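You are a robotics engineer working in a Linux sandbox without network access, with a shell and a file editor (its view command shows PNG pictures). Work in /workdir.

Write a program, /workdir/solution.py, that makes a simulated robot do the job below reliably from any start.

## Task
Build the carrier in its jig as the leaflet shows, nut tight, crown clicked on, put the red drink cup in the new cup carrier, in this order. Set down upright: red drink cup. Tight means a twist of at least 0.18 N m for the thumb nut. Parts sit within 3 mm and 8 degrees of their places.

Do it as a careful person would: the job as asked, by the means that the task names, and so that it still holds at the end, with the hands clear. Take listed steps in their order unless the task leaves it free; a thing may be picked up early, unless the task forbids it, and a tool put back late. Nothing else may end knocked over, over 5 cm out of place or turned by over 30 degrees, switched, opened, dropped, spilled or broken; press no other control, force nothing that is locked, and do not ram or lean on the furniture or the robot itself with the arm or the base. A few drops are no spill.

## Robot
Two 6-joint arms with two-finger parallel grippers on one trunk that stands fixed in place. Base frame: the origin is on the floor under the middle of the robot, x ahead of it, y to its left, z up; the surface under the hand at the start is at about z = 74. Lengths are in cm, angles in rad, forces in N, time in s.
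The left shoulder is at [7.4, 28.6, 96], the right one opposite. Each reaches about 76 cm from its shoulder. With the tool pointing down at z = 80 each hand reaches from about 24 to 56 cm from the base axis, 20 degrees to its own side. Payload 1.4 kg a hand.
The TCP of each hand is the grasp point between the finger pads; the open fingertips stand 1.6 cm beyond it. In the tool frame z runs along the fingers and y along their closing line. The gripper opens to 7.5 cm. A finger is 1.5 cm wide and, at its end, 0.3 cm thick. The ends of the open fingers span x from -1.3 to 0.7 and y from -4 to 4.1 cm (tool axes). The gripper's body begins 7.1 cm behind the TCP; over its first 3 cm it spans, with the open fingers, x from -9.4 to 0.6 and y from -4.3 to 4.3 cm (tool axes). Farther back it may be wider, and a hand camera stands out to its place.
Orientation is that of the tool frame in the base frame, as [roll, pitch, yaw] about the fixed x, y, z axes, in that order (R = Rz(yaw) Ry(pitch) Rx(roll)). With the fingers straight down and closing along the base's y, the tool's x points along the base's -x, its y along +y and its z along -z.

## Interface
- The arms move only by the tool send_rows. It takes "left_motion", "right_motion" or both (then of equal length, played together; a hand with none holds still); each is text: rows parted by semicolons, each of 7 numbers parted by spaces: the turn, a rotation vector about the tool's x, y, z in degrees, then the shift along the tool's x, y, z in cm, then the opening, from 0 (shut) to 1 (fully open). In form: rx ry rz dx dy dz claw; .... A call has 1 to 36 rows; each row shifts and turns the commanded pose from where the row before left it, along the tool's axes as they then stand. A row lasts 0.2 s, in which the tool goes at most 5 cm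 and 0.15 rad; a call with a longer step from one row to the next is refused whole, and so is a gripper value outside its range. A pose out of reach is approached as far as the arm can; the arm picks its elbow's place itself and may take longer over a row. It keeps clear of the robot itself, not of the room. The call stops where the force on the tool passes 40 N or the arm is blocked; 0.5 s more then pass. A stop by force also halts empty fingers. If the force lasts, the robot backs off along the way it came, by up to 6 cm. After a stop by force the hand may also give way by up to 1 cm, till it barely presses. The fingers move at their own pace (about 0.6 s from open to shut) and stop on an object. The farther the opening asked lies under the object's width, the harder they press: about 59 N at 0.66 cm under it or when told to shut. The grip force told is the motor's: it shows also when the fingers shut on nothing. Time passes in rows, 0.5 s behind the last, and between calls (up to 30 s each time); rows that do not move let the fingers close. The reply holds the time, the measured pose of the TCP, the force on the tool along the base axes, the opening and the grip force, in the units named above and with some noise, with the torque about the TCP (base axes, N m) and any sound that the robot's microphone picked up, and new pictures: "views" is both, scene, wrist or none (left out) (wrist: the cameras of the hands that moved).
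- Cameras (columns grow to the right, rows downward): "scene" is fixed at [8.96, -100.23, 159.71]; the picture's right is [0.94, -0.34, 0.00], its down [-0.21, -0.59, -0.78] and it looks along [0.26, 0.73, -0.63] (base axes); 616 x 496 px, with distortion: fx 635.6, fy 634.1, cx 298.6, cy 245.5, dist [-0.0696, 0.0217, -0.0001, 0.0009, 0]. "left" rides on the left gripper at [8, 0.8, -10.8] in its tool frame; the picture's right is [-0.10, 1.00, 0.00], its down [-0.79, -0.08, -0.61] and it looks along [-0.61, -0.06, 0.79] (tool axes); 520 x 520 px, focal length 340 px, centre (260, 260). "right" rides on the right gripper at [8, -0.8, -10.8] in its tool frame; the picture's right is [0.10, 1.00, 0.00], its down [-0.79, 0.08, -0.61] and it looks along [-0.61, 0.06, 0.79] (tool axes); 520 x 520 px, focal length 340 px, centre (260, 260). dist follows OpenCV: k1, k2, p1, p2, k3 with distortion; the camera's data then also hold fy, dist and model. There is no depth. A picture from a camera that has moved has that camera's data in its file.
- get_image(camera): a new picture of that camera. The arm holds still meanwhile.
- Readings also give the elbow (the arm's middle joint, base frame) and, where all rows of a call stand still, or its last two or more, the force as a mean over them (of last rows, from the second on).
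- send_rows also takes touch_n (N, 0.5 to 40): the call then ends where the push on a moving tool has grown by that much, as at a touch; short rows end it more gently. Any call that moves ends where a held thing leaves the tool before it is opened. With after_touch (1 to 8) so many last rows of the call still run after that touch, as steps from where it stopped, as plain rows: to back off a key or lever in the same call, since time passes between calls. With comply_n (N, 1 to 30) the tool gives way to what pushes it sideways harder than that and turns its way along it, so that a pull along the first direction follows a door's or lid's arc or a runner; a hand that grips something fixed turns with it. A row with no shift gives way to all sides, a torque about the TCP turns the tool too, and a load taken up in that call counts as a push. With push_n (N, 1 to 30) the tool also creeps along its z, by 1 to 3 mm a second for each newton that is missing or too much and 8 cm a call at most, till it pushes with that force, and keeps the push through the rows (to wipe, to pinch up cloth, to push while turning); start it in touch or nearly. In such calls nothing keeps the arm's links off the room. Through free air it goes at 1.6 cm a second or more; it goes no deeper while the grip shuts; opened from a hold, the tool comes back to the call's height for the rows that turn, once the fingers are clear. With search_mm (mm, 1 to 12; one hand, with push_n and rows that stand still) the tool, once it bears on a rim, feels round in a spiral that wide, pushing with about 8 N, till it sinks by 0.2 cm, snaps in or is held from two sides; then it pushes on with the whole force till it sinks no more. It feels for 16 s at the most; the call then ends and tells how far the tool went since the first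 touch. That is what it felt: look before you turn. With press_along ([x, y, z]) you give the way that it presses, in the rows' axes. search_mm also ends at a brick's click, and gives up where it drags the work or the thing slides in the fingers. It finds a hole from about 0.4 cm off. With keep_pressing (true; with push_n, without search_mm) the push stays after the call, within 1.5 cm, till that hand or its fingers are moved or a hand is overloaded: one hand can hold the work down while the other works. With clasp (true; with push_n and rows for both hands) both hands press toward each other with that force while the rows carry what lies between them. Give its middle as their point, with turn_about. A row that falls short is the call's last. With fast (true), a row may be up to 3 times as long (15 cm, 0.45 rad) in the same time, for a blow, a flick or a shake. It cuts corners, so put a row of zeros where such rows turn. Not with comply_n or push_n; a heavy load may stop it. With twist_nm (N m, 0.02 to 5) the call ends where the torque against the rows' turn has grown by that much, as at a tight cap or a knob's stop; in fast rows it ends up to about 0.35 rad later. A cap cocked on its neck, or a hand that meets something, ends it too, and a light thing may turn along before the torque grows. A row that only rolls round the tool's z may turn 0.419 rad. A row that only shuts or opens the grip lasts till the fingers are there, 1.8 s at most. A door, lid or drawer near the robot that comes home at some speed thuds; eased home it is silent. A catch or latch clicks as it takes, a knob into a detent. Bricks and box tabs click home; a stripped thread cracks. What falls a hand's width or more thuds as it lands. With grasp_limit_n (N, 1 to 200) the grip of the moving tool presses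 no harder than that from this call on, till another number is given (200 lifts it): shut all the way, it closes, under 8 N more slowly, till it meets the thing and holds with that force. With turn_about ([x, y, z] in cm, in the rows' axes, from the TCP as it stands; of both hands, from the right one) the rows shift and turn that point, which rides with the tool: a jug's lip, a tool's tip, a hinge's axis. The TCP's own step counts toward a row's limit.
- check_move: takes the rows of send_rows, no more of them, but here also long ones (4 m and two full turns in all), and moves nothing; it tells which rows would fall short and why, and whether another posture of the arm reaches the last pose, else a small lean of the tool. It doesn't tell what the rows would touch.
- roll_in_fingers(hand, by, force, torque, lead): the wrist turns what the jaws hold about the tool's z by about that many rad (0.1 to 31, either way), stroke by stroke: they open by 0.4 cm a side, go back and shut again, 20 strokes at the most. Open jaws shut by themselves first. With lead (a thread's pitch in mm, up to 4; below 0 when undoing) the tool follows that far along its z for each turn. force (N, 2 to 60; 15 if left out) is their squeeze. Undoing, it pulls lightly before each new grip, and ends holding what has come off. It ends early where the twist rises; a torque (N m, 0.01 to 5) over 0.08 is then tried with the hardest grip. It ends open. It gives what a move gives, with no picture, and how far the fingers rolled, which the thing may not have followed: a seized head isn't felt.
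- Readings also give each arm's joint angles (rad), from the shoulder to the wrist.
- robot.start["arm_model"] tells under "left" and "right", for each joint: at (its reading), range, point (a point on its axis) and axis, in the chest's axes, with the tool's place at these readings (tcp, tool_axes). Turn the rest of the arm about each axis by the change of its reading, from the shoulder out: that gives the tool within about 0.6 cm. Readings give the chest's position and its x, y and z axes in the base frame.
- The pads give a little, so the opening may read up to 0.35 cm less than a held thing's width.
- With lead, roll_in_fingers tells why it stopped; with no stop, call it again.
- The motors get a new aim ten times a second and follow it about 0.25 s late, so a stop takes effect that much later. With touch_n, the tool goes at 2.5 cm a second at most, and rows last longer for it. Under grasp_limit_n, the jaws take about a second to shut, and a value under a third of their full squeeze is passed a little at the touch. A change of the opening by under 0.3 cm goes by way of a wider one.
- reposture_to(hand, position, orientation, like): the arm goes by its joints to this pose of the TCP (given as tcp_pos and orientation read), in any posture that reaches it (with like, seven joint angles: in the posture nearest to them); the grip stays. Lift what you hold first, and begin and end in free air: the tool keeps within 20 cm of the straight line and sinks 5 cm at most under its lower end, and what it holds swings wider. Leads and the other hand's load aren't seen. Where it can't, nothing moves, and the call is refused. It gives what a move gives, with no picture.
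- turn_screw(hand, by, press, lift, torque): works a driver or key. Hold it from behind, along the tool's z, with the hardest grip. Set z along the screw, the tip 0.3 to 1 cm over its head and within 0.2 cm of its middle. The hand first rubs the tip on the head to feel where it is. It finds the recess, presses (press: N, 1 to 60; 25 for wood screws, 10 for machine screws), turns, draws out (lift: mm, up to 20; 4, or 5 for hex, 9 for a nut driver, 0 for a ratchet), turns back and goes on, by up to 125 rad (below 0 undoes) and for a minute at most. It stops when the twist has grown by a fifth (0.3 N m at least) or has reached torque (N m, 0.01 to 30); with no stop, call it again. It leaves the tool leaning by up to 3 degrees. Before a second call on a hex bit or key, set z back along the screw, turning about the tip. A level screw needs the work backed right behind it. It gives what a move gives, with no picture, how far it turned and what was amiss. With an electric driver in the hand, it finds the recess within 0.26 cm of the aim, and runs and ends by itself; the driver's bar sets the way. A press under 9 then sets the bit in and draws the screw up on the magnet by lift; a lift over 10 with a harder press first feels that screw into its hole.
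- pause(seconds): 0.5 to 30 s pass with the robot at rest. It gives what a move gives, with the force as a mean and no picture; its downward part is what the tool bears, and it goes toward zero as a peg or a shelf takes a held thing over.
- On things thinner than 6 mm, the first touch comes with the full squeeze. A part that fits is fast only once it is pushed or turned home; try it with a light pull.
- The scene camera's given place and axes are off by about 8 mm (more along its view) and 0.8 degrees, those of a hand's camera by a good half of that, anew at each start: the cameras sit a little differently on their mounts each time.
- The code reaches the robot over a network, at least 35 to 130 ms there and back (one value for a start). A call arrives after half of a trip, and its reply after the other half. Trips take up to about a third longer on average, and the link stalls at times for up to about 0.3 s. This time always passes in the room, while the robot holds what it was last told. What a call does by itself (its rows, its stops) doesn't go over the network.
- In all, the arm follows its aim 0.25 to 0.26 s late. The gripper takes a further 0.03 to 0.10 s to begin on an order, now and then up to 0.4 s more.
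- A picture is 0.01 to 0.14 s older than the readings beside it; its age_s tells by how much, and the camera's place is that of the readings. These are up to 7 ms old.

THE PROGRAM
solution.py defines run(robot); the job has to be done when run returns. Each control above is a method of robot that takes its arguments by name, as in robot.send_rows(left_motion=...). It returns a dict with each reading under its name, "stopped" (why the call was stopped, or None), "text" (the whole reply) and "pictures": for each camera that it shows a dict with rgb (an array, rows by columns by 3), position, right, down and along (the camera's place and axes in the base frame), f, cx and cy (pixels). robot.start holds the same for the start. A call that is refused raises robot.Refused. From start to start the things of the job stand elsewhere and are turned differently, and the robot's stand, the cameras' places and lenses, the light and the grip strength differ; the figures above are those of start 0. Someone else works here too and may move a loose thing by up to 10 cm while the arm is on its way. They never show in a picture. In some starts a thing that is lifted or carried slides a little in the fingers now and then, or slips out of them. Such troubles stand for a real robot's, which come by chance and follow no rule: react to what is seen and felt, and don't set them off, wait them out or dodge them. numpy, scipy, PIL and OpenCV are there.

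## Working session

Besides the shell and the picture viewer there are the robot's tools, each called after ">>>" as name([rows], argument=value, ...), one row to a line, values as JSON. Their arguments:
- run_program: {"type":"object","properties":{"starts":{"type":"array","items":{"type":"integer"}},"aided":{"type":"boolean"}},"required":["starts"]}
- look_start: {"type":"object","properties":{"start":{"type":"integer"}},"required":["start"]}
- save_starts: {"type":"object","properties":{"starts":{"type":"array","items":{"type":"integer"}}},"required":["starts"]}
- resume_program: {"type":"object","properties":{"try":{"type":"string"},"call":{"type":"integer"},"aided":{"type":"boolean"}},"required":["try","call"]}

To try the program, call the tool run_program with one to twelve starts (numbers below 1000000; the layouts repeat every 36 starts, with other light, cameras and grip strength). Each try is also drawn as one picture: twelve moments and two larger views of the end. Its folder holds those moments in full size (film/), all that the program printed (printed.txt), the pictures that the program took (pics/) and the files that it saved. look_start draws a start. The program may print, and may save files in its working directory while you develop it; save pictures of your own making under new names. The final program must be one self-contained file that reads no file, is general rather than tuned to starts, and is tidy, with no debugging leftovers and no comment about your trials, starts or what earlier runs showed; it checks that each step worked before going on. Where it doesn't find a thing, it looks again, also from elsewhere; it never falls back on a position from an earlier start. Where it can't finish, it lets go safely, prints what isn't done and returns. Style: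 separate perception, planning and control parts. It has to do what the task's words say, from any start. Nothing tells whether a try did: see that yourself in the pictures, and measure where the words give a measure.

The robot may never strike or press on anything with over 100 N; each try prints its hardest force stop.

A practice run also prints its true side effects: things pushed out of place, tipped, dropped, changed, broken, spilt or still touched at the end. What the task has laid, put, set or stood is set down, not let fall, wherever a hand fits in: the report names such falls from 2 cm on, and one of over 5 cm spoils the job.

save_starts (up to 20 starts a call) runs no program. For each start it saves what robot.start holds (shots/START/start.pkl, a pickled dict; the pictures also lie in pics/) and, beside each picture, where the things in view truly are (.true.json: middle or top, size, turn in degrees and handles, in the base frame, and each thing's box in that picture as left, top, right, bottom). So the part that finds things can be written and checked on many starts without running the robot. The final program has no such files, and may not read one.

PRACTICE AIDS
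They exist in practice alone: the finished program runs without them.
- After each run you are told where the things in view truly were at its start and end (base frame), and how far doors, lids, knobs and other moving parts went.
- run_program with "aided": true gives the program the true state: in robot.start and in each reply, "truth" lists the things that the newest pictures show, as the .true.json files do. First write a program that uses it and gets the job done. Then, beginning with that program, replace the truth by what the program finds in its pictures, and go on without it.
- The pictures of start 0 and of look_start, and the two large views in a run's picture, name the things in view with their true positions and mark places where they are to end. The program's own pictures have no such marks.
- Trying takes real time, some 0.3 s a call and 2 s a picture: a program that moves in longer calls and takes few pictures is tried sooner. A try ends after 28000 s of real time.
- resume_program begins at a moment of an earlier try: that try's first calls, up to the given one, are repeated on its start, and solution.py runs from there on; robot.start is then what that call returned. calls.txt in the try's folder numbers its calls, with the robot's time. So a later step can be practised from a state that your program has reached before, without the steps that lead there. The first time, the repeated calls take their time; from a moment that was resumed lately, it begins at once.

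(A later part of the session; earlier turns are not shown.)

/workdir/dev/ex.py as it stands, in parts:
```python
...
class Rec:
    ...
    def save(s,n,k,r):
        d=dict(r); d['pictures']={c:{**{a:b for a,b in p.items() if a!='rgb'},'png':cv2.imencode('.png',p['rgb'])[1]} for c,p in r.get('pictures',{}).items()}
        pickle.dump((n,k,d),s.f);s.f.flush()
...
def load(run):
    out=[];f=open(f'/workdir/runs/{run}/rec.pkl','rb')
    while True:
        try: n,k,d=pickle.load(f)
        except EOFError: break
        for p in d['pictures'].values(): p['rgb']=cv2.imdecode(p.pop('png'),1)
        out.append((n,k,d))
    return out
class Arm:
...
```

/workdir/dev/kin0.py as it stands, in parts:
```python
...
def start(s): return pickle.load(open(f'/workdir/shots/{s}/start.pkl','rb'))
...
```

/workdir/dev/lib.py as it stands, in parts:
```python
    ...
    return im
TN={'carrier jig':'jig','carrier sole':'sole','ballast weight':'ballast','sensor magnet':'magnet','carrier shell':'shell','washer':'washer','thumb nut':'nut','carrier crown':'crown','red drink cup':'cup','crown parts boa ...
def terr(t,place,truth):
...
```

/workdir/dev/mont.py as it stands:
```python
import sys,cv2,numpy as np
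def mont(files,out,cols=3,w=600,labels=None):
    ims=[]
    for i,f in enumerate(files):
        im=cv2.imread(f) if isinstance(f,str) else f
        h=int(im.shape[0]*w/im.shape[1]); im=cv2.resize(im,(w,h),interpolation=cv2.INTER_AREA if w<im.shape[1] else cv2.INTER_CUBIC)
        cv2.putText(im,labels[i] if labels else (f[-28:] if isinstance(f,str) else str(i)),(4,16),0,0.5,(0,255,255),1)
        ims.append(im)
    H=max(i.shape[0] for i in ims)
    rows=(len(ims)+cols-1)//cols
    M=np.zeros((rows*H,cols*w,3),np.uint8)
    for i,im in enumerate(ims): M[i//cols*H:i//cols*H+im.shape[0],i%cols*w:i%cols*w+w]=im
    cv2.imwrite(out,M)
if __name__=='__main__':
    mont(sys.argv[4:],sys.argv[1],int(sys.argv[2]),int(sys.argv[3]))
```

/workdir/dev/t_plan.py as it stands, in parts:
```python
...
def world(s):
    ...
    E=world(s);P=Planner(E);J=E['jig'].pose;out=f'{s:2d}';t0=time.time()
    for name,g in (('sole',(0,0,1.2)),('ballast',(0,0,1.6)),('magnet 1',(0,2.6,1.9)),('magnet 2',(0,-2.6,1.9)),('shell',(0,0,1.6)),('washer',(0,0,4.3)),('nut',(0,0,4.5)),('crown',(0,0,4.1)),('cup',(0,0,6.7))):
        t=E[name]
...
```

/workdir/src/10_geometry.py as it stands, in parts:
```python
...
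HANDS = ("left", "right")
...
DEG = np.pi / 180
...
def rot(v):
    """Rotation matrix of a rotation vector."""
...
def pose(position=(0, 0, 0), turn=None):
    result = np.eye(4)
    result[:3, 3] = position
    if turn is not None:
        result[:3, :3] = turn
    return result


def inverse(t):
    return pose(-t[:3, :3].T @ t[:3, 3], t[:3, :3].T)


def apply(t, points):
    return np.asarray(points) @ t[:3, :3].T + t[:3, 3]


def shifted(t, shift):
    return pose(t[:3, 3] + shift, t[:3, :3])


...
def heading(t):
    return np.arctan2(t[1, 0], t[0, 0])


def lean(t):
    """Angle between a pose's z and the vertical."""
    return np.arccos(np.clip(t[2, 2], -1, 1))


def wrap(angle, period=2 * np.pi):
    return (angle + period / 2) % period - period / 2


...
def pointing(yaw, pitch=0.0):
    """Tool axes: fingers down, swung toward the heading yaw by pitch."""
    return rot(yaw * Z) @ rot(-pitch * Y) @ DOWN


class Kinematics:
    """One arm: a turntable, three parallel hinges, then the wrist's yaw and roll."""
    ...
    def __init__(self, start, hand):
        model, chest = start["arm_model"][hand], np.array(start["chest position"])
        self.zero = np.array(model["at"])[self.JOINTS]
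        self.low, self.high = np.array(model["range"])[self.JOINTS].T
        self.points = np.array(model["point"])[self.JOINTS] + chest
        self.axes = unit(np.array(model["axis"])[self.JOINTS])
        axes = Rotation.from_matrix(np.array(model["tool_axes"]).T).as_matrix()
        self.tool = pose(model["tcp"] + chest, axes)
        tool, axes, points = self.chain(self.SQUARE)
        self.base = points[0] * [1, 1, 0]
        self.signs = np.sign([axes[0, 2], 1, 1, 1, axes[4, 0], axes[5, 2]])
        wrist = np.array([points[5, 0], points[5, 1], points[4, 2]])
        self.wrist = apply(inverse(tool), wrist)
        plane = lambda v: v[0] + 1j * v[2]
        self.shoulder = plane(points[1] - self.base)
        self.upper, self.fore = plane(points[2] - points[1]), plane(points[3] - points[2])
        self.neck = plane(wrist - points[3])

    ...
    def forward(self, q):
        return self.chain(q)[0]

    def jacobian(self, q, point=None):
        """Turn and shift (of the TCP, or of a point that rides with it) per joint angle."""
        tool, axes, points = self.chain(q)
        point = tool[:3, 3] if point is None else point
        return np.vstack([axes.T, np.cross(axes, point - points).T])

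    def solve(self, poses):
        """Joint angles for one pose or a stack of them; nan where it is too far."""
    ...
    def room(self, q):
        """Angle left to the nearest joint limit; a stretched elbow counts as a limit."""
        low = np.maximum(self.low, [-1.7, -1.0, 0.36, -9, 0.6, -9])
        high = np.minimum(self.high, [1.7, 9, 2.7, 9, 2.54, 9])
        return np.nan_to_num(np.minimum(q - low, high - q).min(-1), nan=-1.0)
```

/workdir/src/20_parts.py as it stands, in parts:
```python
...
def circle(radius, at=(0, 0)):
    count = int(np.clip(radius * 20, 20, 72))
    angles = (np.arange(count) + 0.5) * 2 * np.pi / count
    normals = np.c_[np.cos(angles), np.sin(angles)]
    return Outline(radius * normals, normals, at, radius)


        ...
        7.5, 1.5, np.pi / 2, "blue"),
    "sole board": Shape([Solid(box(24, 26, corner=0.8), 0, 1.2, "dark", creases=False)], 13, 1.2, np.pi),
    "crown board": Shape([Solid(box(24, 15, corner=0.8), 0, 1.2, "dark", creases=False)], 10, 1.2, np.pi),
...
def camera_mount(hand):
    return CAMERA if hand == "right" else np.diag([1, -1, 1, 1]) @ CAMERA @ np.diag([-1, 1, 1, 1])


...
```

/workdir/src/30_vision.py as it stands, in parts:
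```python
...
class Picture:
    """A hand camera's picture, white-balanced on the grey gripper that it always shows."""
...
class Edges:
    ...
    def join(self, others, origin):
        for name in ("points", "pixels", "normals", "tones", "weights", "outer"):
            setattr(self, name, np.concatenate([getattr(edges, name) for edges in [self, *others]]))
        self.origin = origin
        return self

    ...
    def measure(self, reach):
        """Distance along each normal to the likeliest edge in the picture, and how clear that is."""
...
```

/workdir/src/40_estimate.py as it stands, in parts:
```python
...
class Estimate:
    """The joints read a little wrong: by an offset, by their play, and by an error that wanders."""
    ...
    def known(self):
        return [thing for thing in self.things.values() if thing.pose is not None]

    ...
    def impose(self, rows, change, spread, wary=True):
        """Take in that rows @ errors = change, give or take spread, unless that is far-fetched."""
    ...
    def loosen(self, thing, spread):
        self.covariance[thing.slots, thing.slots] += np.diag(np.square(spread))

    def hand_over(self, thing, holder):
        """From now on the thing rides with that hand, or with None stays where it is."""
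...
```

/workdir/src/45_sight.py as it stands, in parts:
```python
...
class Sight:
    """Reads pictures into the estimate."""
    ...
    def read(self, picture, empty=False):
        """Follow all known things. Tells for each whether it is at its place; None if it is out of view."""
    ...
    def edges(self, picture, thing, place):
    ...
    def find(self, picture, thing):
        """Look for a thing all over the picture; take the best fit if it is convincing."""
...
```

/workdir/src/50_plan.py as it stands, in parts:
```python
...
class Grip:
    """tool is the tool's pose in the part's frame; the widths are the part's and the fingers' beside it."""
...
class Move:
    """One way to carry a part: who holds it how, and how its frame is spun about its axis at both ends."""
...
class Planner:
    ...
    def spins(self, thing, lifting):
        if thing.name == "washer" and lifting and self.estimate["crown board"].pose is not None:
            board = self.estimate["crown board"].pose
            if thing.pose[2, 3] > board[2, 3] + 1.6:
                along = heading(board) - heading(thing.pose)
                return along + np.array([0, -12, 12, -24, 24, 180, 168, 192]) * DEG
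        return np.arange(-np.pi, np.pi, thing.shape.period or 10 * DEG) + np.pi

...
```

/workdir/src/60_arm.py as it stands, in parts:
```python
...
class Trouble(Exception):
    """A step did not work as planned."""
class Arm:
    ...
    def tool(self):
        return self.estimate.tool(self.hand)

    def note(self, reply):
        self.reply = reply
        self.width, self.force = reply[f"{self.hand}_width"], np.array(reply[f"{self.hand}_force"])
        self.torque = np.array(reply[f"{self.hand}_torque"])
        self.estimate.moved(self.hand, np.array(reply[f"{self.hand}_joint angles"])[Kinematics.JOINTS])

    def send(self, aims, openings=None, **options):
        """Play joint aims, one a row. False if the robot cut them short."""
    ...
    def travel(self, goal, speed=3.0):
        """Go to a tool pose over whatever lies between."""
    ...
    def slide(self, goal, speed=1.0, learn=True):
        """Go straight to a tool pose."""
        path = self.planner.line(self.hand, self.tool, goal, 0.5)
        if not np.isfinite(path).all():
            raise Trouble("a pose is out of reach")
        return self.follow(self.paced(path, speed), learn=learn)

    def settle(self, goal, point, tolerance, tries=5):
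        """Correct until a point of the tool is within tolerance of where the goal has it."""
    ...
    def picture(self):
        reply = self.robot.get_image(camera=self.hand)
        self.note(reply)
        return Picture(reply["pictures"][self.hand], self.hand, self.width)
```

View /workdir/dev/m2.png

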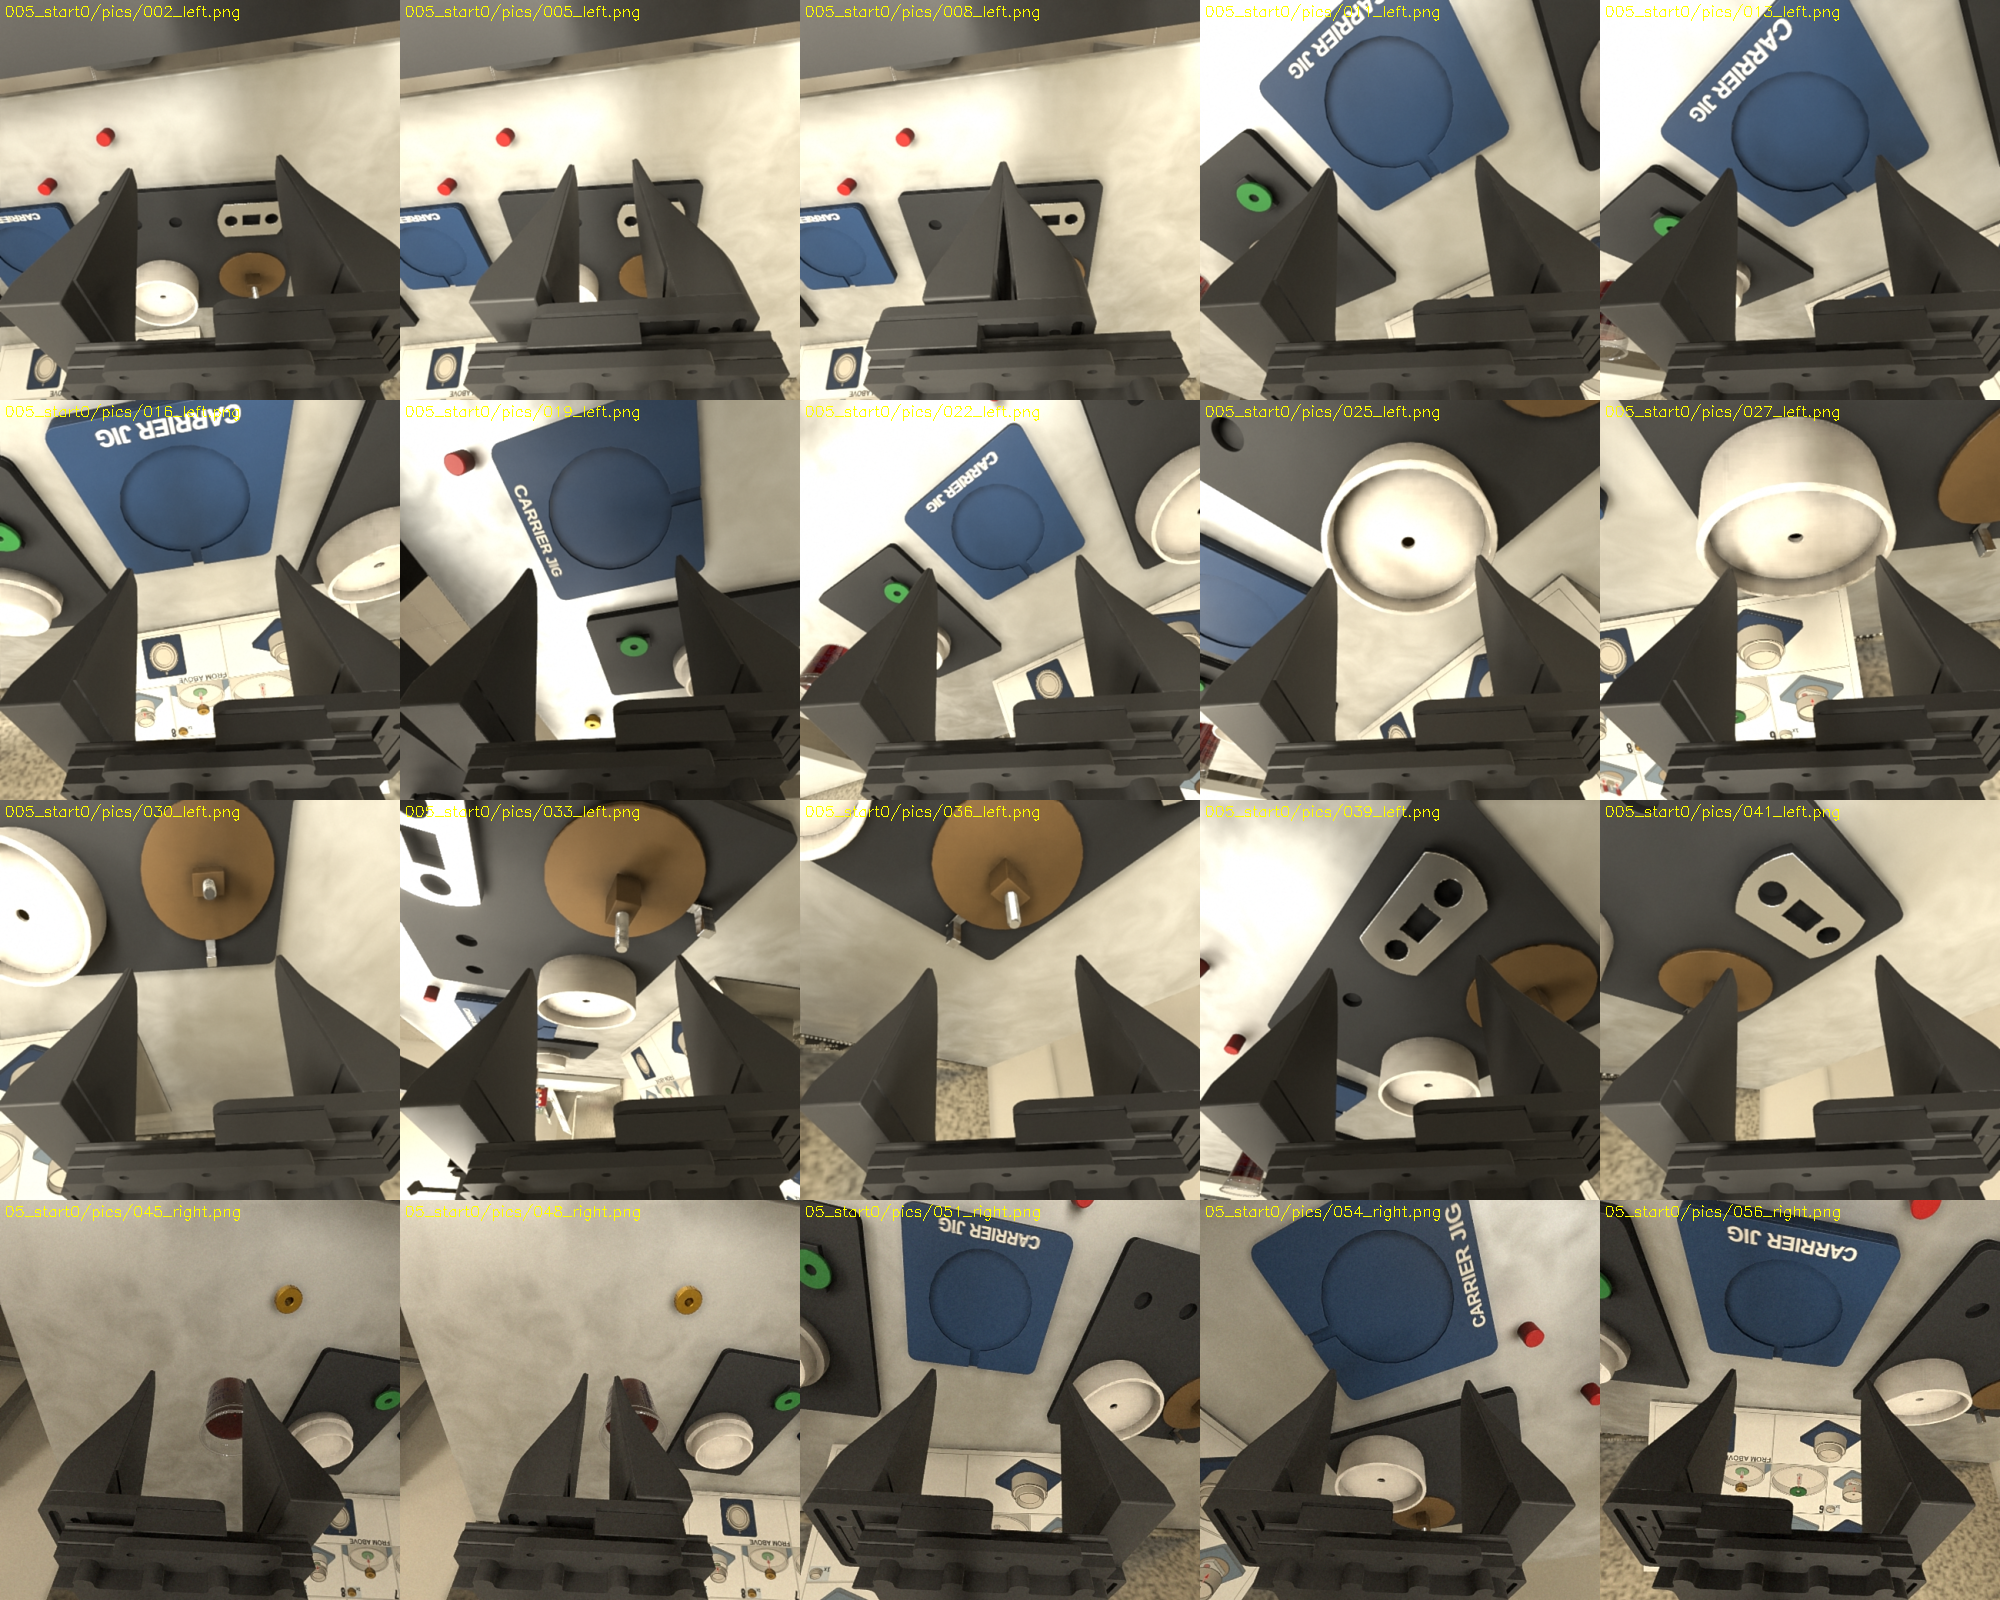

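```bash
cd /workdir/dev; cat exp_control.py | sed -n 18,60p; python3 - <<'E'
from lib import *
A=[];B=[]
for s in (3,4,9,18,25,26,30,33):
    L=ex.load(f'007_start{s}');st=L[0][2]
    K={h:Kinematics(st,h) for h in HANDS};c={h:K[h].forward(K[h].zero) for h in HANDS}
    for n,k,d in L[1:]:
        for h in HANDS:
            if h+'_motion' in k:
                for r in k[h+'_motion'].split(';'):
                    v=np.array(r.split(),float);c[h]=c[h]@pose(v[3:6],rot(v[:3]*DEG))
                q=np.array(d[h+'_joint angles'])[Kinematics.JOINTS]
                tau=K[h].jacobian(q).T@np.r_[d[h+'_torque'],np.array(d[h+'_force'])/100]
                A.append((q-K[h].solve(c[h]))/DEG);B.append(tau)
A=np.array(A);B=np.array(B)
for j in range(6):
    p=np.polyfit(B[:,j],A[:,j],1);print(j,'K',1/p[0]/DEG,'off',p[1],'res',np.std(A[:,j]-np.polyval(p,B[:,j])),'sd',A[:,j].std())
print(L[3][2]['text'][:1500])
print(K['left'].low,K['left'].high)
import t_plan
for s in range(36):
    E=t_plan.world(s);J=E['jig'].pose
    o=[]
    for h in HANDS:
        k=E.kinematics[h]
        for p in range(0,30,2):
            yaw=np.arctan2(*(J[:2,3]-k.base[:2])[::-1])
            q=k.solve(pose(J[:3,3]+[0,0,8.6],pointing(yaw,p*DEG)))
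            if k.room(q)>0.03: o.append((p,round(q[2],2)));break
    print(s,J[:2,3],o,end=' | ' if s%3<2 else '\n')
E
```

```text
        tau=s.K.jacobian(s.q).T@np.r_[r[s.h+'_torque'],np.array(r[s.h+'_force'])/100]
        print(f"{tag:8s} t{r['clock']:.1f} q-c",(s.q-s.c)/DEG,'moved',(s.q-q0)/DEG,'tau',tau,'z',r[s.h+'_tcp_pos'][2],'F',r[s.h+'_force'],r['stopped'] or '')
        return r
    def go(s,q,tag='go',n=None,hold=1,**k):
        tw=twist_between(s.K.forward(s.c),s.K.forward(q))
        n=n or int(max(np.linalg.norm(tw[:3])/.1,np.linalg.norm(tw[3:])/3))+1
        return s.send([s.c+(q-s.c)*(i+1)/n for i in range(n)]+[q]*hold,tag,**k)
def run(robot):
    robot=Rec(robot);a=A(robot,'left');K=a.K
    a.rd(robot.start,'start')
    q=K.solve(pose([45,20,90],pointing(-.2,.25)))
    a.go(q)
    for t in (1,3,8): a.rd(robot.pause(seconds=t),'pause')
    for sg in (1,-1):
        for i in range(12): a.go(a.c+sg*DEG*np.array([.15,.5,.5,.4,.3,.3]),f'ramp{sg}',hold=0)
    a.rd(robot.pause(seconds=3),'pause')
    for st in (.1,.1,.2,.05,.05,1,.1,.1): a.go(a.c-st*DEG,f's{st}',hold=0)
    a.g=0
    a.go(K.solve(pose([30,5,90],pointing(-.8,0))))
    a.go(K.solve(pose([30,5,80],pointing(-.8,0))))
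    for z in (78,77,76,75,74,73,72,71,73,75,77,80): a.go(K.solve(pose([30,5,z],pointing(-.8,0))),f'z{z}',hold=2)
    r=a.go(K.solve(pose([30,5,72],pointing(-.8,0))),'touch',n=12,touch_n=5);print(r['text'])
    r=a.send([a.c]*3,'zero');print(r['text'])
    print(robot.check_move(left_motion='0 0 0 0 0 90 0')['text'])
    r=a.send([a.c]*5,'push',push_n=10);print(r['text'])
    r=a.send([a.c]*3,'zero')
    r=a.send([a.c]*5,'search',push_n=10,search_mm=4);print(r['text'])
    r=a.send([a.c]*3,'zero')
    r=a.go(K.solve(pose([30,5,78],pointing(-.8,0))),'up')
    T=pose([30,5,86],pointing(-.8,0))
    r=robot.reposture_to(hand='left',position=list(T[:3,3]),orientation=list(Rotation.from_matrix(T[:3,:3]).as_euler('xyz')));a.c=K.solve(T);a.rd(r,'repost');print(r['text'])
    r=a.send([a.c]*3,'zero')
    for g in (1,.5,.45,.4,.39,.2,.1,.05,0):
        a.g=g;r=a.send([a.c],f'g{g}');print(r['left_width'],r['left_grip_force'])
0 K 73.13422497208914 off 0.043929148183759176 res 0.3486380790133882 sd 0.3783875102238011
1 K -23.95679364344261 off 0.38020797085087277 res 0.5537605696963421 sd 1.1466558404818536
2 K 68.02821016584193 off 0.012740758436875168 res 0.5029458041597081 sd 1.0792249312771507
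3 K 176.10603170291162 off -0.010139277935061485 res 1.1029733758241214 sd 1.1336524230127643
4 K -49.68795129594385 off 0.0038559991141108654 res 0.8871116462567749 sd 0.8971880802659643
5 K 6.479900516805103 off 0.137686388852703 res 0.5150388036221636 sd 0.8316528211187911
clock: 4.5
left_tcp_pos: [25.14, 31.45, 101.95]
left_orientation: [3.141, 0.084, 3.135]
left_force: [1.3, 0.4, 0.6]
left_mean force: [1.46, 0.78, 0.64]
left_torque: [0.0, -0.05, -0.02]
left_width: 7.5
left_grip_force: 0.0
left_joint angles: [-0.065, -0.202, 0.0, 1.838, 1.422, 1.564, -0.072]
left_elbow: [2.7, 29.81, 121.9]
right_tcp_pos: [26.74, -36.5, 100.01]
right_orientation: [-3.135, 0.075, -3.135]
right_force: [2.4, -1.0, 2.3]
right_mean force: [2.03, -1.55, 1.56]
right_torque: [-0.03, 0.05, 0.05]
right_width: 7.5
right_grip_force: 0.0
right_joint angles: [-0.26, -0.113, 0.0, 1.841, 1.339, 1.559, -0.267]
right_elbow: [5.11, -29.7, 122.22]
left joints allow a turn about the tool's z of: [2.094, -2.269]
chest position: [0.03, 0.0, 96.0]
chest axes: [[1.0, 0.0, 0.0], [0.0, 1.0, 0.0], [0.0, 0.0, 1.0]]
[-2.58 -1.54  0.03 -1.54  0.03 -2.06] [3.02 2.06 3.05 1.54 3.11 2.06]
0 [39.5  0. ] [(0, np.float64(0.93)), (0, np.float64(0.93))] | 1 [44.5 10. ] [(0, np.float64(1.09)), (18, np.float64(0.41))] | 2 [44.5 10. ] [(0, np.float64(1.09)), (18, np.float64(0.42))]
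3 [39.5  5. ] [(0, np.float64(1.23)), (2, np.float64(0.51))] | 4 [49.5  5. ] [(6, np.float64(0.49)), (20, np.float64(0.58))] | 5 [49.5  5. ] [(6, np.float64(0.49)), (20, np.float64(0.58))]
6 [44.5  0. ] [(4, np.float64(0.62)), (4, np.float64(0.62))] | 7 [49.5  5. ] [(6, np.float64(0.49)), (20, np.float64(0.58))] | 8 [54.5 10. ] [(12, np.float64(0.56))]
9 [44.5  5. ] [(0, np.float64(0.82)), (10, np.float64(0.44))] | 10 [39.5 -5. ] [(2, np.float64(0.5)), (0, np.float64(1.23))] | 11 [44.5 -5. ] [(10, np.float64(0.44)), (0, np.float64(0.82))]
12 [44.5  5. ] [(0, np.float64(0.82)), (10, np.float64(0.43))] | 13 [49.5  5. ] [(6, np.float64(0.49)), (20, np.float64(0.58))] | 14 [49.5  5. ] [(6, np.float64(0.5)), (20, np.float64(0.59))]
15 [49.5 -5. ] [(20, np.float64(0.58)), (6, np.float64(0.49))] | 16 [49.5 -5. ] [(20, np.float64(0.58)), (6, np.float64(0.49))] | 17 [44.5  5. ] [(0, np.float64(0.82)), (10, np.float64(0.43))]
18 [49.5 -5. ] [(20, np.float64(0.58)), (6, np.float64(0.49))] | 19 [44.5 15. ] [(0, np.float64(1.27)), (28, np.float64(0.6))] | 20 [39.5  0. ] [(0, np.float64(0.93)), (0, np.float64(0.93))]
21 [44.5 -5. ] [(10, np.float64(0.43)), (0, np.float64(0.82))] | 22 [49.5 15. ] [(0, np.float64(0.81))] | 23 [54.5 10. ] [(12, np.float64(0.56))]
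24 [54.5  5. ] [(16, np.float64(0.45)), (28, np.float64(0.44))] | 25 [44.5  0. ] [(4, np.float64(0.61)), (4, np.float64(0.62))] | 26 [54.5 -5. ] [(28, np.float64(0.44)), (16, np.float64(0.45))]
27 [44.5  5. ] [(0, np.float64(0.82)), (10, np.float64(0.42))] | 28 [44.5  5. ] [(0, np.float64(0.82)), (10, np.float64(0.43))] | 29 [44.5 10. ] [(0, np.float64(1.09)), (18, np.float64(0.41))]
30 [49.5 15. ] [(0, np.float64(0.81))] | 31 [54.5  5. ] [(16, np.float64(0.45)), (28, np.float64(0.44))] | 32 [54.5  5. ] [(16, np.float64(0.44)), (28, np.float64(0.45))]
33 [54.5 15. ] [(8, np.float64(0.56))] | 34 [49.5  5. ] [(6, np.float64(0.5)), (20, np.float64(0.58))] | 35 [49.5 -5. ] [(20, np.float64(0.58)), (6, np.float64(0.49))]
```

```bash
cd /workdir; cat > src/70_job.py <<'E'


# ======================================================================================
# The job
# ======================================================================================

@dataclass
class Seat:
    """Where a part belongs on its base. It meets its guide entry above that, and is free of all from clear on."""
    base: str
    offset: tuple
    entry: float
    clear: float
    play: float


SEATS = {
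    "sole": Seat("jig", (0, 0, 1.2), 0.3, 0.8, 0.2),
    "ballast": Seat("sole", (0, 0, 0.4), 2.25, 4.7, 0.075),
    "magnet 1": Seat("ballast", (0, 2.6, 0), 1.0, 1.0, 0.05),
    "magnet 2": Seat("ballast", (0, -2.6, 0), 1.0, 1.0, 0.05),
    "shell": Seat("sole", (0, 0, 0.4), 2.45, 4.7, 0.04),
    "washer": Seat("sole", (0, 0, 2.9), 2.2, 2.2, 0.05),
    "nut": Seat("sole", (0, 0, 3.3), 1.8, 1.8, 0.05),
    "crown": Seat("shell", (0, 0, 2.5), 1.5, 2.2, 0.09),
    "cup": Seat("crown", (0, 0, 2.6), 1.0, 1.0, 0.3),
}

# Points of the table to look at, for the left arm: x, y, the tool's heading and pitch, and the opening.
SURVEY = ((44, 8, -20, 14, 7.5), (28, 6, -25, 4, 4.5), (27, 32, 0, 4, 7.5), (44, 33, 5, 14, 6.0),
          (60, 36, 8, 25, 7.5), (59, 12, -15, 25, 7.5), (36, 44, 20, 8, 7.5), (53, 46, 20, 22, 7.5))


class Job:
    def __init__(self, robot):
        self.estimate = Estimate(robot.start)
        self.sight, self.planner = Sight(self.estimate), Planner(self.estimate)
        self.arms = {hand: Arm(robot, self.estimate, self.planner, hand) for hand in HANDS}
        self.parked = {hand: False for hand in HANDS}

    # ---- looking

    def use(self, hand):
        """The arm, with the other one out of its way."""
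        for other, side in zip(HANDS, (1, -1)):
            if other != hand and not self.parked[other]:
                self.arms[other].travel(pose((24, 44 * side, 100), pointing(0.6 * side, 0.1)), speed=4.0)
                self.parked[other] = True
        self.parked[hand] = False
        return self.arms[hand]

    def look(self, arm, empty=False):
        picture = arm.picture()
        seen = self.sight.read(picture, empty)
        for thing, there in seen.items():
            if there is False and not (thing.built or thing.holder) and thing.misses > min(thing.sightings - 1, 1):
                log("lost", thing.name)  #D
                thing.pose = None
        for thing in self.estimate.things.values():
            if thing.pose is None:
                seen[thing] = self.sight.find(picture, thing)
        debug_look(self, picture, seen)  #D
        return seen

    def survey(self):
        """Look over the table until every thing is known."""
        for hand, side in zip(HANDS, (1, -1)):
            for count, (x, y, yaw, pitch, opening) in enumerate(SURVEY):
                mine = [thing for thing in self.estimate.things.values() if thing.pose is None and (
                    thing.name in ("cup", "crown", "nut", "washer", "crown board")) == (hand == "right")]
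                if count >= 4 and not mine:
                    break
                arm, axes = self.use(hand), pointing(side * yaw * DEG, pitch * DEG)
                eye = np.array([x, side * y, TABLE + 1]) - 39 * axes @ [-np.sin(13 * DEG), 0, np.cos(13 * DEG)]
                arm.opening = opening
                arm.travel(pose(eye - axes @ camera_mount(hand)[:3, 3], axes), speed=4.0)
                self.look(arm, empty=True)

    # ---- picking up

    def seat(self, thing):
        seat = SEATS[thing.name]
        return self.estimate[seat.base].pose @ pose(seat.offset)

    def pick(self, thing, move):
        arm, grip, estimate = self.use(move.hand), move.grip, self.estimate

        def goal(rise):
            if thing.pose is None:
                raise Trouble(f"the {thing.name} is no longer there")
            return shifted(thing.pose @ pose(turn=rot(move.lift_spin * Z)) @ grip.tool, rise * Z)

        over = thing.shape.height - apply(grip.tool, TIP)[2]
        arm.opening = max(grip.approach, 4.5)
        arm.travel(goal(over + 6))
        self.look(arm, empty=True)
        arm.opening = grip.approach
        arm.slide(goal(over + 3), speed=1.5)
        self.look(arm)
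        arm.slide(goal(over + 0.7))
        if not self.look(arm).get(thing):
            raise Trouble(f"the {thing.name} does not show under the hand")
        arm.settle(goal(over + 0.4), TIP, 0.2)
        arm.slide(goal(0), speed=0.7)
        arm.settle(goal(0), TIP, 0.12, tries=3)
        self.look(arm)
        log("before grip", (inverse(goal(0)) @ arm.tool)[:3, 3], arm.force)  #D
        estimate.hand_over(thing, arm.hand)
        arm.grip(0)
        log("gripped", arm.width, arm.force)  #D
        if abs(arm.width - grip.width) > 0.5:
            raise Trouble(f"the fingers missed the {thing.name}")
        estimate.loosen(thing, [2 * DEG, 1 * DEG, 2 * DEG, 0.06, 0.25, 0.04])
        touch = apply(pose(turn=rot(move.lift_spin * Z)) @ grip.tool, TIP)
        lever = thing.pose[:3, :3] @ touch
        rows = np.zeros((1, len(estimate.covariance)))
        rows[0, thing.slots] = np.r_[np.cross(lever, Y), Y]
        estimate.impose(rows, -apply(thing.pose, touch)[1:2], [0.04 if grip.width > 1 else 0.1], wary=False)
        self.look(arm)
        arm.slide(shifted(arm.tool, 2.5 * Z), speed=0.8)
        self.watch(arm, thing)

    def watch(self, arm, thing):
        """Look at a held thing, which may have slid in the fingers."""
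        for slack in (0.1, 1.0, 2.5):
            self.estimate.loosen(thing, slack * np.array([3 * DEG, 4 * DEG, 3 * DEG, 0.25, 0.05, 0.25]))
            if self.look(arm).get(thing):
                return
        raise Trouble(f"the {thing.name} is not in the hand")

    # ---- setting in

    def offset(self, thing):
        """From the thing's seat to the thing."""
        return self.estimate.place(thing)[:3, 3] - self.seat(thing)[:3, 3]

    def insert(self, thing, move):
        arm, seat = self.arms[move.hand], SEATS[thing.name]
        wanted = self.seat(thing) @ pose(turn=rot(move.set_spin * Z)) @ move.grip.tool

        def goal(rise):
            place = self.seat(thing)
            now = heading(wanted @ thing.pose)
            turn = now - wrap(now - heading(place), thing.shape.period) if thing.shape.period else now
            return pose(place[:3, 3] + rise * Z, rot(turn * Z)) @ inverse(thing.pose)

        arm.travel(goal(seat.clear + 3.5), speed=2.5)
        self.watch(arm, thing)
        arm.slide(goal(seat.clear + 1.0))
        self.watch(arm, thing)
        debug_mark(self, "over " + thing.name, move)  #D
        for attempt in range(6):
            arm.slide(goal(seat.entry + 0.35), speed=0.7)
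            self.watch(arm, thing)
            arm.settle(goal(seat.entry + 0.3), thing.pose[:3, 3], 0.5 * seat.play + 0.03)
            log("hover", self.offset(thing) * 10, arm.force)  #D
            arm.slide(goal(seat.entry - 0.6), speed=0.4, learn=False)
            log("lowered", self.offset(thing) * 10, arm.force)  #D
            self.watch(arm, thing)
            log("seen", self.offset(thing) * 10)  #D
            if self.offset(thing)[2] < seat.entry - 0.2:
                break
            arm.slide(goal(seat.entry + 1.5))
        else:
            raise Trouble(f"the {thing.name} does not go in")
        if thing.name == "nut":
            return
        arm.slide(goal(-0.2), speed=0.5, learn=False)
        log("down", self.offset(thing) * 10, arm.force)  #D
        self.watch(arm, thing)
        log("seen", self.offset(thing) * 10)  #D
        self.release(arm, thing, move.grip)

    def release(self, arm, thing, grip):
        self.estimate.hand_over(thing, None)
        self.estimate.loosen(thing, [1 * DEG] * 3 + [0.08, 0.08, 0.2])
        thing.built = True
        arm.grip(grip.release)
        arm.slide(shifted(arm.tool, (thing.shape.height + 1) * Z), speed=0.8)
        arm.opening = FULL_OPENING
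        arm.slide(shifted(arm.tool, 2 * Z), speed=0.8)
        self.look(arm)
        log("released", self.offset(thing) * 10, lean(thing.pose) / DEG)  #D

    def mount(self, thing):
        moves = self.planner.moves(thing, thing.pose, self.seat(thing))
        if not moves:
            raise Trouble(f"no grip brings the {thing.name} to its place")
        log("move", thing.name, moves[0].hand, moves[0].cost, np.arccos(-moves[0].grip.tool[2, 2]) / DEG)  #D
        self.pick(thing, moves[0])
        self.insert(thing, moves[0])

    def build(self):
        if len(self.estimate.known()) < len(self.estimate.things):
            self.survey()
        for name in SEATS:
            thing = self.estimate[name]
            if not thing.built:
                debug_mark(self, name)  #D
                self.mount(thing)


def run(robot):
    job = Job(robot)
    try:
        job.build()
    except Trouble as trouble:
        print("Not done:", trouble)
E
cat > dev/hooks.py <<'E'


# ---------------- development hooks ----------------
import sys, os, json, pickle, time, traceback, copy
sys.path.insert(0, '/workdir/dev')
import ex
np.set_printoptions(precision=2, suppress=True, linewidth=200)
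_D = dict(n=0, t0=time.time(), robot=None, truth={})
_LOG = open('log.txt', 'w')
TN={'carrier jig':'jig','carrier sole':'sole','ballast weight':'ballast','sensor magnet':'magnet','carrier shell':'shell','washer':'washer','thumb nut':'nut','carrier crown':'crown','red drink cup':'cup','crown parts board':'crown board','sole parts board':'sole board'}
def log(*a):
    a = [round(float(x), 2) if isinstance(x, (float, np.floating)) else x for x in a]
    print(f"{_D['n']:4d}", *a, file=_LOG, flush=True)
class _Rec(ex.Rec):
    def save(s, n, k, r):
        if n != 'start': _D['n'] += 1
        ex.Rec.save(s, n, k, r)
        snd = {a: b for a, b in r.items() if 'sound' in a or 'hear' in a}
        if snd: log('SOUND', snd)
def _overlay(S, pic):
    E = S.estimate; im = pic.rgb[..., ::-1].copy()
    for t in E.known():
        e = S.edges(pic, t, E.place(t))
        if len(e.points) < 1: continue
        o, c = e.measure(2.0)
        for u, ok in zip(e.pixels, (abs(o) < 1.1) & (c > .3)):
            cv2.circle(im, tuple(np.round(u * 4).astype(int)), 3, (255, 0, 255) if ok else (255, 255, 0), -1, cv2.LINE_AA, 2)
    return im
def debug_look(job, picture, seen):
    os.makedirs('ov', exist_ok=True)
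    cv2.imwrite(f"ov/{_D['n']:04d}.jpg", _overlay(job.sight, picture)[:420])
    E = job.estimate; out = ''
    tr = _D['robot'].last.get('truth') or []
    if isinstance(tr, dict): tr = [x for v in tr.values() for x in (v if isinstance(v, list) else [v])]
    for x in tr:
        if x['name'] == 'carrier jig': _D['jig'] = np.array(x['centre']) * [1, 1, 0] + [0, 0, 74]
    f = _D.get('focus')
    if f and f in E.things and E[f].pose is not None and 'jig' in _D and E['jig'].pose is not None:
        t = E[f]; P = E.place(t); m = apply(P, [.8 if f == 'sole' else 0, 0, t.shape.height / 2]) - E['jig'].pose[:3, 3]
        c = [x for x in tr if TN.get(x['name']) == f.rstrip(' 12')]
        if c:
            x = min(c, key=lambda x: np.linalg.norm(m + _D['jig'] - x['centre']))
            out = f"| {f} true {np.array(x['centre']) - _D['jig']} y{x['yaw'] + 90} t{x['tilt']} est {m} y{(heading(P) - heading(E['jig'].pose)) / DEG:.1f} t{lean(P) / DEG:.1f}"
    log('  look', picture.hand[0], ' '.join(('' if v else '-') + t.name.replace(' ', '')[:3] + t.name[-1] * (' ' in t.name) for t, v in seen.items() if v is not None and t.pose is not None), out)
    if os.path.exists('/workdir/dev/SAVE'): pickle.dump(_state(job), open(f"ov/{_D['n']:04d}.pkl", 'wb'))
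def _plain(v):
    if isinstance(v, dict): return all(_plain(k) and _plain(x) for k, x in v.items())
    if isinstance(v, (list, tuple, set)): return all(map(_plain, v))
    return v is None or isinstance(v, (np.ndarray, np.generic, float, int, str, bool))
def _objs(job):
    return dict(job=job, est=job.estimate, sight=job.sight, plan=job.planner, **{'arm ' + h: a for h, a in job.arms.items()}, **{'thing ' + n: t for n, t in job.estimate.things.items()})
def _state(job):
    return {k: {a: copy.deepcopy(v) for a, v in vars(o).items() if _plain(v) and a != 'reply'} for k, o in _objs(job).items()}
def debug_mark(job, name, move=None):
    log('=====', name, f"clock {_D['robot'].last['clock']:.0f} real {time.time() - _D['t0']:.0f}")
    if name in job.estimate.things: _D['focus'] = name
    m = move and dict(vars(move), grip=dict(vars(move.grip)))
    pickle.dump(dict(state=_state(job), n=_D['n'], start=_D['start'], name=name, move=m, focus=_D.get('focus'), jig=_D.get('jig')), open(f"ck_{_D['n']:04d}_{name.replace(' ', '_')}.pkl", 'wb'))
    stop = _D['cfg'].get('stop')
    if stop and name == stop: raise SystemExit
_run = run
def run(robot):
    cfg = _D['cfg'] = json.load(open('/workdir/dev/cfg.json'))
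    robot = _D['robot'] = _Rec(robot)
    try:
        if 'arm_model' in robot.start and robot.start['clock'] < 0.01:
            _D['start'] = {k: v for k, v in robot.start.items() if k != 'pictures'}
            _run(robot)
        else:
            ck = pickle.load(open(cfg['ck'], 'rb')); _D['n'] = ck['n']; _D['focus'] = ck['focus']
            if ck['jig'] is not None: _D['jig'] = ck['jig']
            robot.start = _D['start'] = ck['start']; job = Job(robot)
            for k, o in _objs(job).items(): vars(o).update(ck['state'][k])
            for a in job.arms.values(): a.reply = robot.last
            move = ck['move'] and Move(**dict(ck['move'], grip=Grip(**ck['move']['grip'])))
            if cfg.get('script'): exec(open(cfg['script']).read(), dict(globals(), job=job, move=move, robot=robot))
            else: job.build()
    except SystemExit: pass
    except Exception as e:
        log(traceback.format_exc()); print('EXC', repr(e)[:200])
    log('END', f"clock {robot.last['clock']:.0f} real {time.time() - _D['t0']:.0f}")
E
cat > dev/build.py <<'E'
import glob,sys,json
src=''.join(open(f).read() for f in sorted(glob.glob('/workdir/src/[0-9]*.py')))
if 'final' in sys.argv:
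    src=''.join(l for l in src.splitlines(True) if not l.rstrip().endswith('#D'))
else:
    src+=open('/workdir/dev/hooks.py').read()
    json.dump(dict(a.split('=') for a in sys.argv[1:] if '=' in a),open('/workdir/dev/cfg.json','w'))
compile(src,'solution.py','exec')
open('/workdir/solution.py','w').write(src)
E
python3 dev/build.py stop=shell; python3 - <<'E'
import sys; sys.path.insert(0,'/workdir/dev')
import ex
L=ex.load('007_start18'); t=L[5][2]['truth']; print(type(t), str(t)[:400])
E
head -5 runs/007_start18/calls.txt
```

```text
<class 'list'> [{'name': 'carrier jig', 'centre': [49.5, -5.0, 74.8], 'size': [15.0, 15.0, 1.6], 'yaw': -90.0, 'tilt': 0, 'foot_top_z': [74.0, 75.5]}, {'name': 'carrier sole', 'centre': [55.0, 25.2, 77.7], 'size': [10.1, 11.6, 5.1], 'yaw': -86.0, 'tilt': 0, 'foot_top_z': [75.2, 80.3]}, {'name': 'ballast weight', 'centre': [42.8, 23.8, 75.7], 'size': [8.6, 5.2, 1.0], 'yaw': -86.0, 'tilt': 0, 'foot_top_z': [75.2, 
1 2.9 s send_rows
2 4.7 s send_rows
3 6.1 s send_rows
4 8.9 s send_rows
5 11.0 s send_rows
```

>>> run_program(starts=[0,1,3,4], aided=true)

```text
start 0: the program crashed; ended at 6 s after 5 calls; force stops 0; side effects: none; picture: runs/008_start0/film.png
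truly, at the start (base frame, cm): carrier jig middle [39.5, 0.0, 74.8], turned -90.0 degrees; carrier sole middle [48.9, 32.0, 77.7], turned -93.0 degrees; ballast weight middle [36.6, 32.1, 75.7], turned -93.0 degrees; sensor magnet middle [23.9, 16.4, 75.0], turned 127.0 degrees; sensor magnet middle [29.2, 7.1, 75.0], turned -147.0 degrees; carrier shell middle [48.6, 18.2, 77.2], turned -93.0 degrees; washer middle [38.4, -15.3, 76.2], turned -92.0 degrees; thumb nut middle [27.9, -33.0, 74.8], turned 20.0 degrees; carrier crown middle [47.3, -21.2, 77.0], turned -162.0 degrees; red drink cup middle [42.2, -36.3, 78.1], turned -87.0 degrees; new cup carrier top [47.3, -21.2, 77.8], turned -162.0 degrees; crown parts board middle [45.3, -19.1, 75.0], turned -92.0 degrees; sole parts board middle [43.8, 25.2, 74.6], turned -93.0 degrees
truly, at the end (base frame, cm): carrier jig middle [39.5, 0.0, 74.8], turned -90.0 degrees; carrier sole middle [48.9, 32.0, 77.7], turned -93.0 degrees; sensor magnet middle [23.9, 16.4, 75.0], turned 127.0 degrees; sensor magnet middle [29.2, 7.1, 75.0], turned -147.0 degrees; carrier shell middle [48.6, 18.2, 77.2], turned -93.0 degrees; washer middle [38.4, -15.3, 76.2], turned -92.0 degrees; thumb nut middle [27.9, -33.0, 74.8], turned 20.0 degrees; carrier crown middle [47.3, -21.2, 77.0], turned -162.0 degrees; red drink cup middle [42.2, -36.3, 78.1], turned -87.0 degrees; new cup carrier top [47.3, -21.2, 77.8], turned -162.0 degrees; sole parts board middle [43.8, 25.2, 74.6], turned -93.0 degrees; crown parts board middle [45.3, -19.1, 75.0], turned -92.0 degrees; carrier leaflet middle [73.2, 1.6, 87.3], turned -86.0 degrees
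EXC KeyError('left_width')
Traceback (most recent call last):
  File "solution.py", line 1582, in run
    log('END', f"clock {robot.last['clock']:.0f} real {time.time() - _D['t0']:.0f}")
                        ~~~~~~~~~~^^^^^^^^^
KeyError: 'clock'

start 1: the program crashed; ended at 7 s after 5 calls; force stops 0; side effects: none; picture: runs/008_start1/film.png
truly, at the start (base frame, cm): carrier jig middle [44.5, 10.0, 74.8], turned -90.0 degrees; carrier sole middle [53.7, 44.6, 77.7], turned -105.0 degrees; ballast weight middle [41.8, 47.3, 75.7], turned -105.0 degrees; sensor magnet middle [30.3, 14.8, 75.0], turned 28.0 degrees; sensor magnet middle [28.6, 28.7, 75.0], turned -100.0 degrees; carrier shell middle [50.5, 31.2, 77.2], turned -105.0 degrees; washer middle [37.5, -6.6, 76.2], turned -85.0 degrees; thumb nut middle [29.2, 6.7, 74.8], turned -139.0 degrees; carrier crown middle [52.1, -8.2, 77.0], turned -77.0 degrees; red drink cup middle [42.5, -26.3, 78.1], turned -169.0 degrees; new cup carrier top [52.1, -8.2, 77.8], turned -77.0 degrees; crown parts board middle [44.8, -9.5, 75.0], turned -85.0 degrees; sole parts board middle [47.3, 39.1, 74.6], turned -105.0 degrees
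truly, at the end (base frame, cm): carrier jig middle [44.5, 10.0, 74.8], turned -90.0 degrees; carrier sole middle [53.7, 44.6, 77.7], turned -105.0 degrees; ballast weight middle [41.8, 47.3, 75.7], turned -105.0 degrees; sensor magnet middle [30.3, 14.8, 75.0], turned 28.0 degrees; sensor magnet middle [28.6, 28.7, 75.0], turned -100.0 degrees; carrier shell middle [50.5, 31.2, 77.2], turned -105.0 degrees; washer middle [37.5, -6.6, 76.2], turned -85.0 degrees; thumb nut middle [29.2, 6.7, 74.8], turned -139.0 degrees; carrier crown middle [52.1, -8.2, 77.0], turned -77.0 degrees; red drink cup middle [42.5, -26.3, 78.1], turned -169.0 degrees; new cup carrier top [52.1, -8.2, 77.8], turned -77.0 degrees; crown parts board middle [44.8, -9.5, 75.0], turned -85.0 degrees; sole parts board middle [47.3, 39.1, 74.6], turned -105.0 degrees; carrier leaflet middle [76.7, 8.0, 87.3], turned -92.0 degrees
EXC KeyError('left_width')
Traceback (most recent call last):
  File "solution.py", line 1582, in run
    log('END', f"clock {robot.last['clock']:.0f} real {time.time() - _D['t0']:.0f}")
                        ~~~~~~~~~~^^^^^^^^^
KeyError: 'clock'

start 3: the program crashed; ended at 7 s after 5 calls; force stops 0; side effects: none; picture: runs/008_start3/film.png
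truly, at the start (base frame, cm): carrier jig middle [39.5, 5.0, 74.8], turned -90.0 degrees; carrier sole middle [42.0, 40.3, 77.7], turned -82.0 degrees; ballast weight middle [30.0, 38.0, 75.7], turned -82.0 degrees; sensor magnet middle [19.6, 17.5, 75.0], turned 134.0 degrees; sensor magnet middle [21.9, 38.5, 75.0], turned 65.0 degrees; carrier shell middle [44.4, 26.7, 77.2], turned -82.0 degrees; washer middle [30.6, -9.3, 76.2], turned -94.0 degrees; thumb nut middle [21.1, -3.1, 74.8], turned -43.0 degrees; carrier crown middle [50.2, -22.5, 76.7], turned -163.0 degrees; red drink cup middle [30.4, -29.0, 78.1], turned -151.0 degrees; new cup carrier top [50.3, -22.6, 77.5], turned -163.0 degrees; crown parts board middle [37.4, -13.3, 75.0], turned -94.0 degrees; sole parts board middle [38.3, 32.7, 74.6], turned -82.0 degrees
truly, at the end (base frame, cm): carrier jig middle [39.5, 5.0, 74.8], turned -90.0 degrees; carrier sole middle [42.0, 40.3, 77.7], turned -82.0 degrees; ballast weight middle [30.0, 38.0, 75.7], turned -82.0 degrees; sensor magnet middle [19.6, 17.5, 75.0], turned 134.0 degrees; sensor magnet middle [21.9, 38.5, 75.0], turned 65.0 degrees; carrier shell middle [44.4, 26.7, 77.2], turned -82.0 degrees; washer middle [30.6, -9.3, 76.2], turned -94.0 degrees; thumb nut middle [21.1, -3.1, 74.8], turned -43.0 degrees; carrier crown middle [50.2, -22.5, 76.7], turned -163.0 degrees; red drink cup middle [30.4, -29.0, 78.1], turned -151.0 degrees; new cup carrier top [50.3, -22.6, 77.5], turned -163.0 degrees; crown parts board middle [37.4, -13.3, 75.0], turned -94.0 degrees; sole parts board middle [38.3, 32.7, 74.6], turned -82.0 degrees; carrier leaflet middle [69.8, 15.9, 87.3], turned -109.0 degrees
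EXC KeyError('left_width')
Traceback (most recent call last):
  File "solution.py", line 1582, in run
    log('END', f"clock {robot.last['clock']:.0f} real {time.time() - _D['t0']:.0f}")
                        ~~~~~~~~~~^^^^^^^^^
KeyError: 'clock'

start 4: the program crashed; ended at 7 s after 5 calls; force stops 0; side effects: none; picture: runs/008_start4/film.png
truly, at the start (base frame, cm): carrier jig middle [49.5, 5.0, 74.8], turned -90.0 degrees; carrier sole middle [56.6, 35.6, 77.7], turned -107.0 degrees; ballast weight middle [44.7, 38.7, 75.7], turned -107.0 degrees; sensor magnet middle [34.7, -7.6, 75.0], turned 128.0 degrees; sensor magnet middle [40.7, 23.7, 75.4], turned -107.0 degrees; carrier shell middle [53.0, 22.3, 77.2], turned -107.0 degrees; washer middle [46.4, -12.8, 76.2], turned -76.0 degrees; thumb nut middle [35.1, 10.2, 74.8], turned 107.0 degrees; carrier crown middle [56.4, -14.4, 77.0], turned -5.0 degrees; red drink cup middle [56.1, -32.3, 78.1], turned -40.0 degrees; new cup carrier top [56.4, -14.4, 77.8], turned -5.0 degrees; sole parts board middle [50.0, 30.3, 74.6], turned -107.0 degrees; crown parts board middle [54.0, -14.5, 75.0], turned -76.0 degrees
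truly, at the end (base frame, cm): carrier jig middle [49.5, 5.0, 74.8], turned -90.0 degrees; carrier sole middle [56.6, 35.6, 77.7], turned -107.0 degrees; ballast weight middle [44.7, 38.7, 75.7], turned -107.0 degrees; sensor magnet middle [34.7, -7.6, 75.0], turned 128.0 degrees; sensor magnet middle [40.7, 23.7, 75.4], turned -107.0 degrees; carrier shell middle [53.0, 22.3, 77.2], turned -107.0 degrees; washer middle [46.4, -12.8, 76.2], turned -76.0 degrees; thumb nut middle [35.1, 10.2, 74.8], turned 107.0 degrees; carrier crown middle [56.4, -14.4, 77.0], turned -5.0 degrees; red drink cup middle [56.1, -32.3, 78.1], turned -40.0 degrees; new cup carrier top [56.4, -14.4, 77.8], turned -5.0 degrees; sole parts board middle [50.0, 30.3, 74.6], turned -107.0 degrees; crown parts board middle [54.0, -14.5, 75.0], turned -76.0 degrees
EXC KeyError('left_width')
Traceback (most recent call last):
  File "solution.py", line 1582, in run
    log('END', f"clock {robot.last['clock']:.0f} real {time.time() - _D['t0']:.0f}")
                        ~~~~~~~~~~^^^^^^^^^
KeyError: 'clock'
```

```bash
cd /workdir; python3 - <<'E'
import re
p='src/60_arm.py';s=open(p).read()
s=s.replace('''        reply = self.robot.get_image(camera=self.hand)
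        self.note(reply)
        return Picture(reply["pictures"][self.hand], self.hand, self.width)''','''        self.send([self.aim], views="wrist")
        return Picture(self.reply["pictures"][self.hand], self.hand, self.width)''')
open(p,'w').write(s)
E
python3 dev/build.py stop=shell
```

```text
(no output)
```

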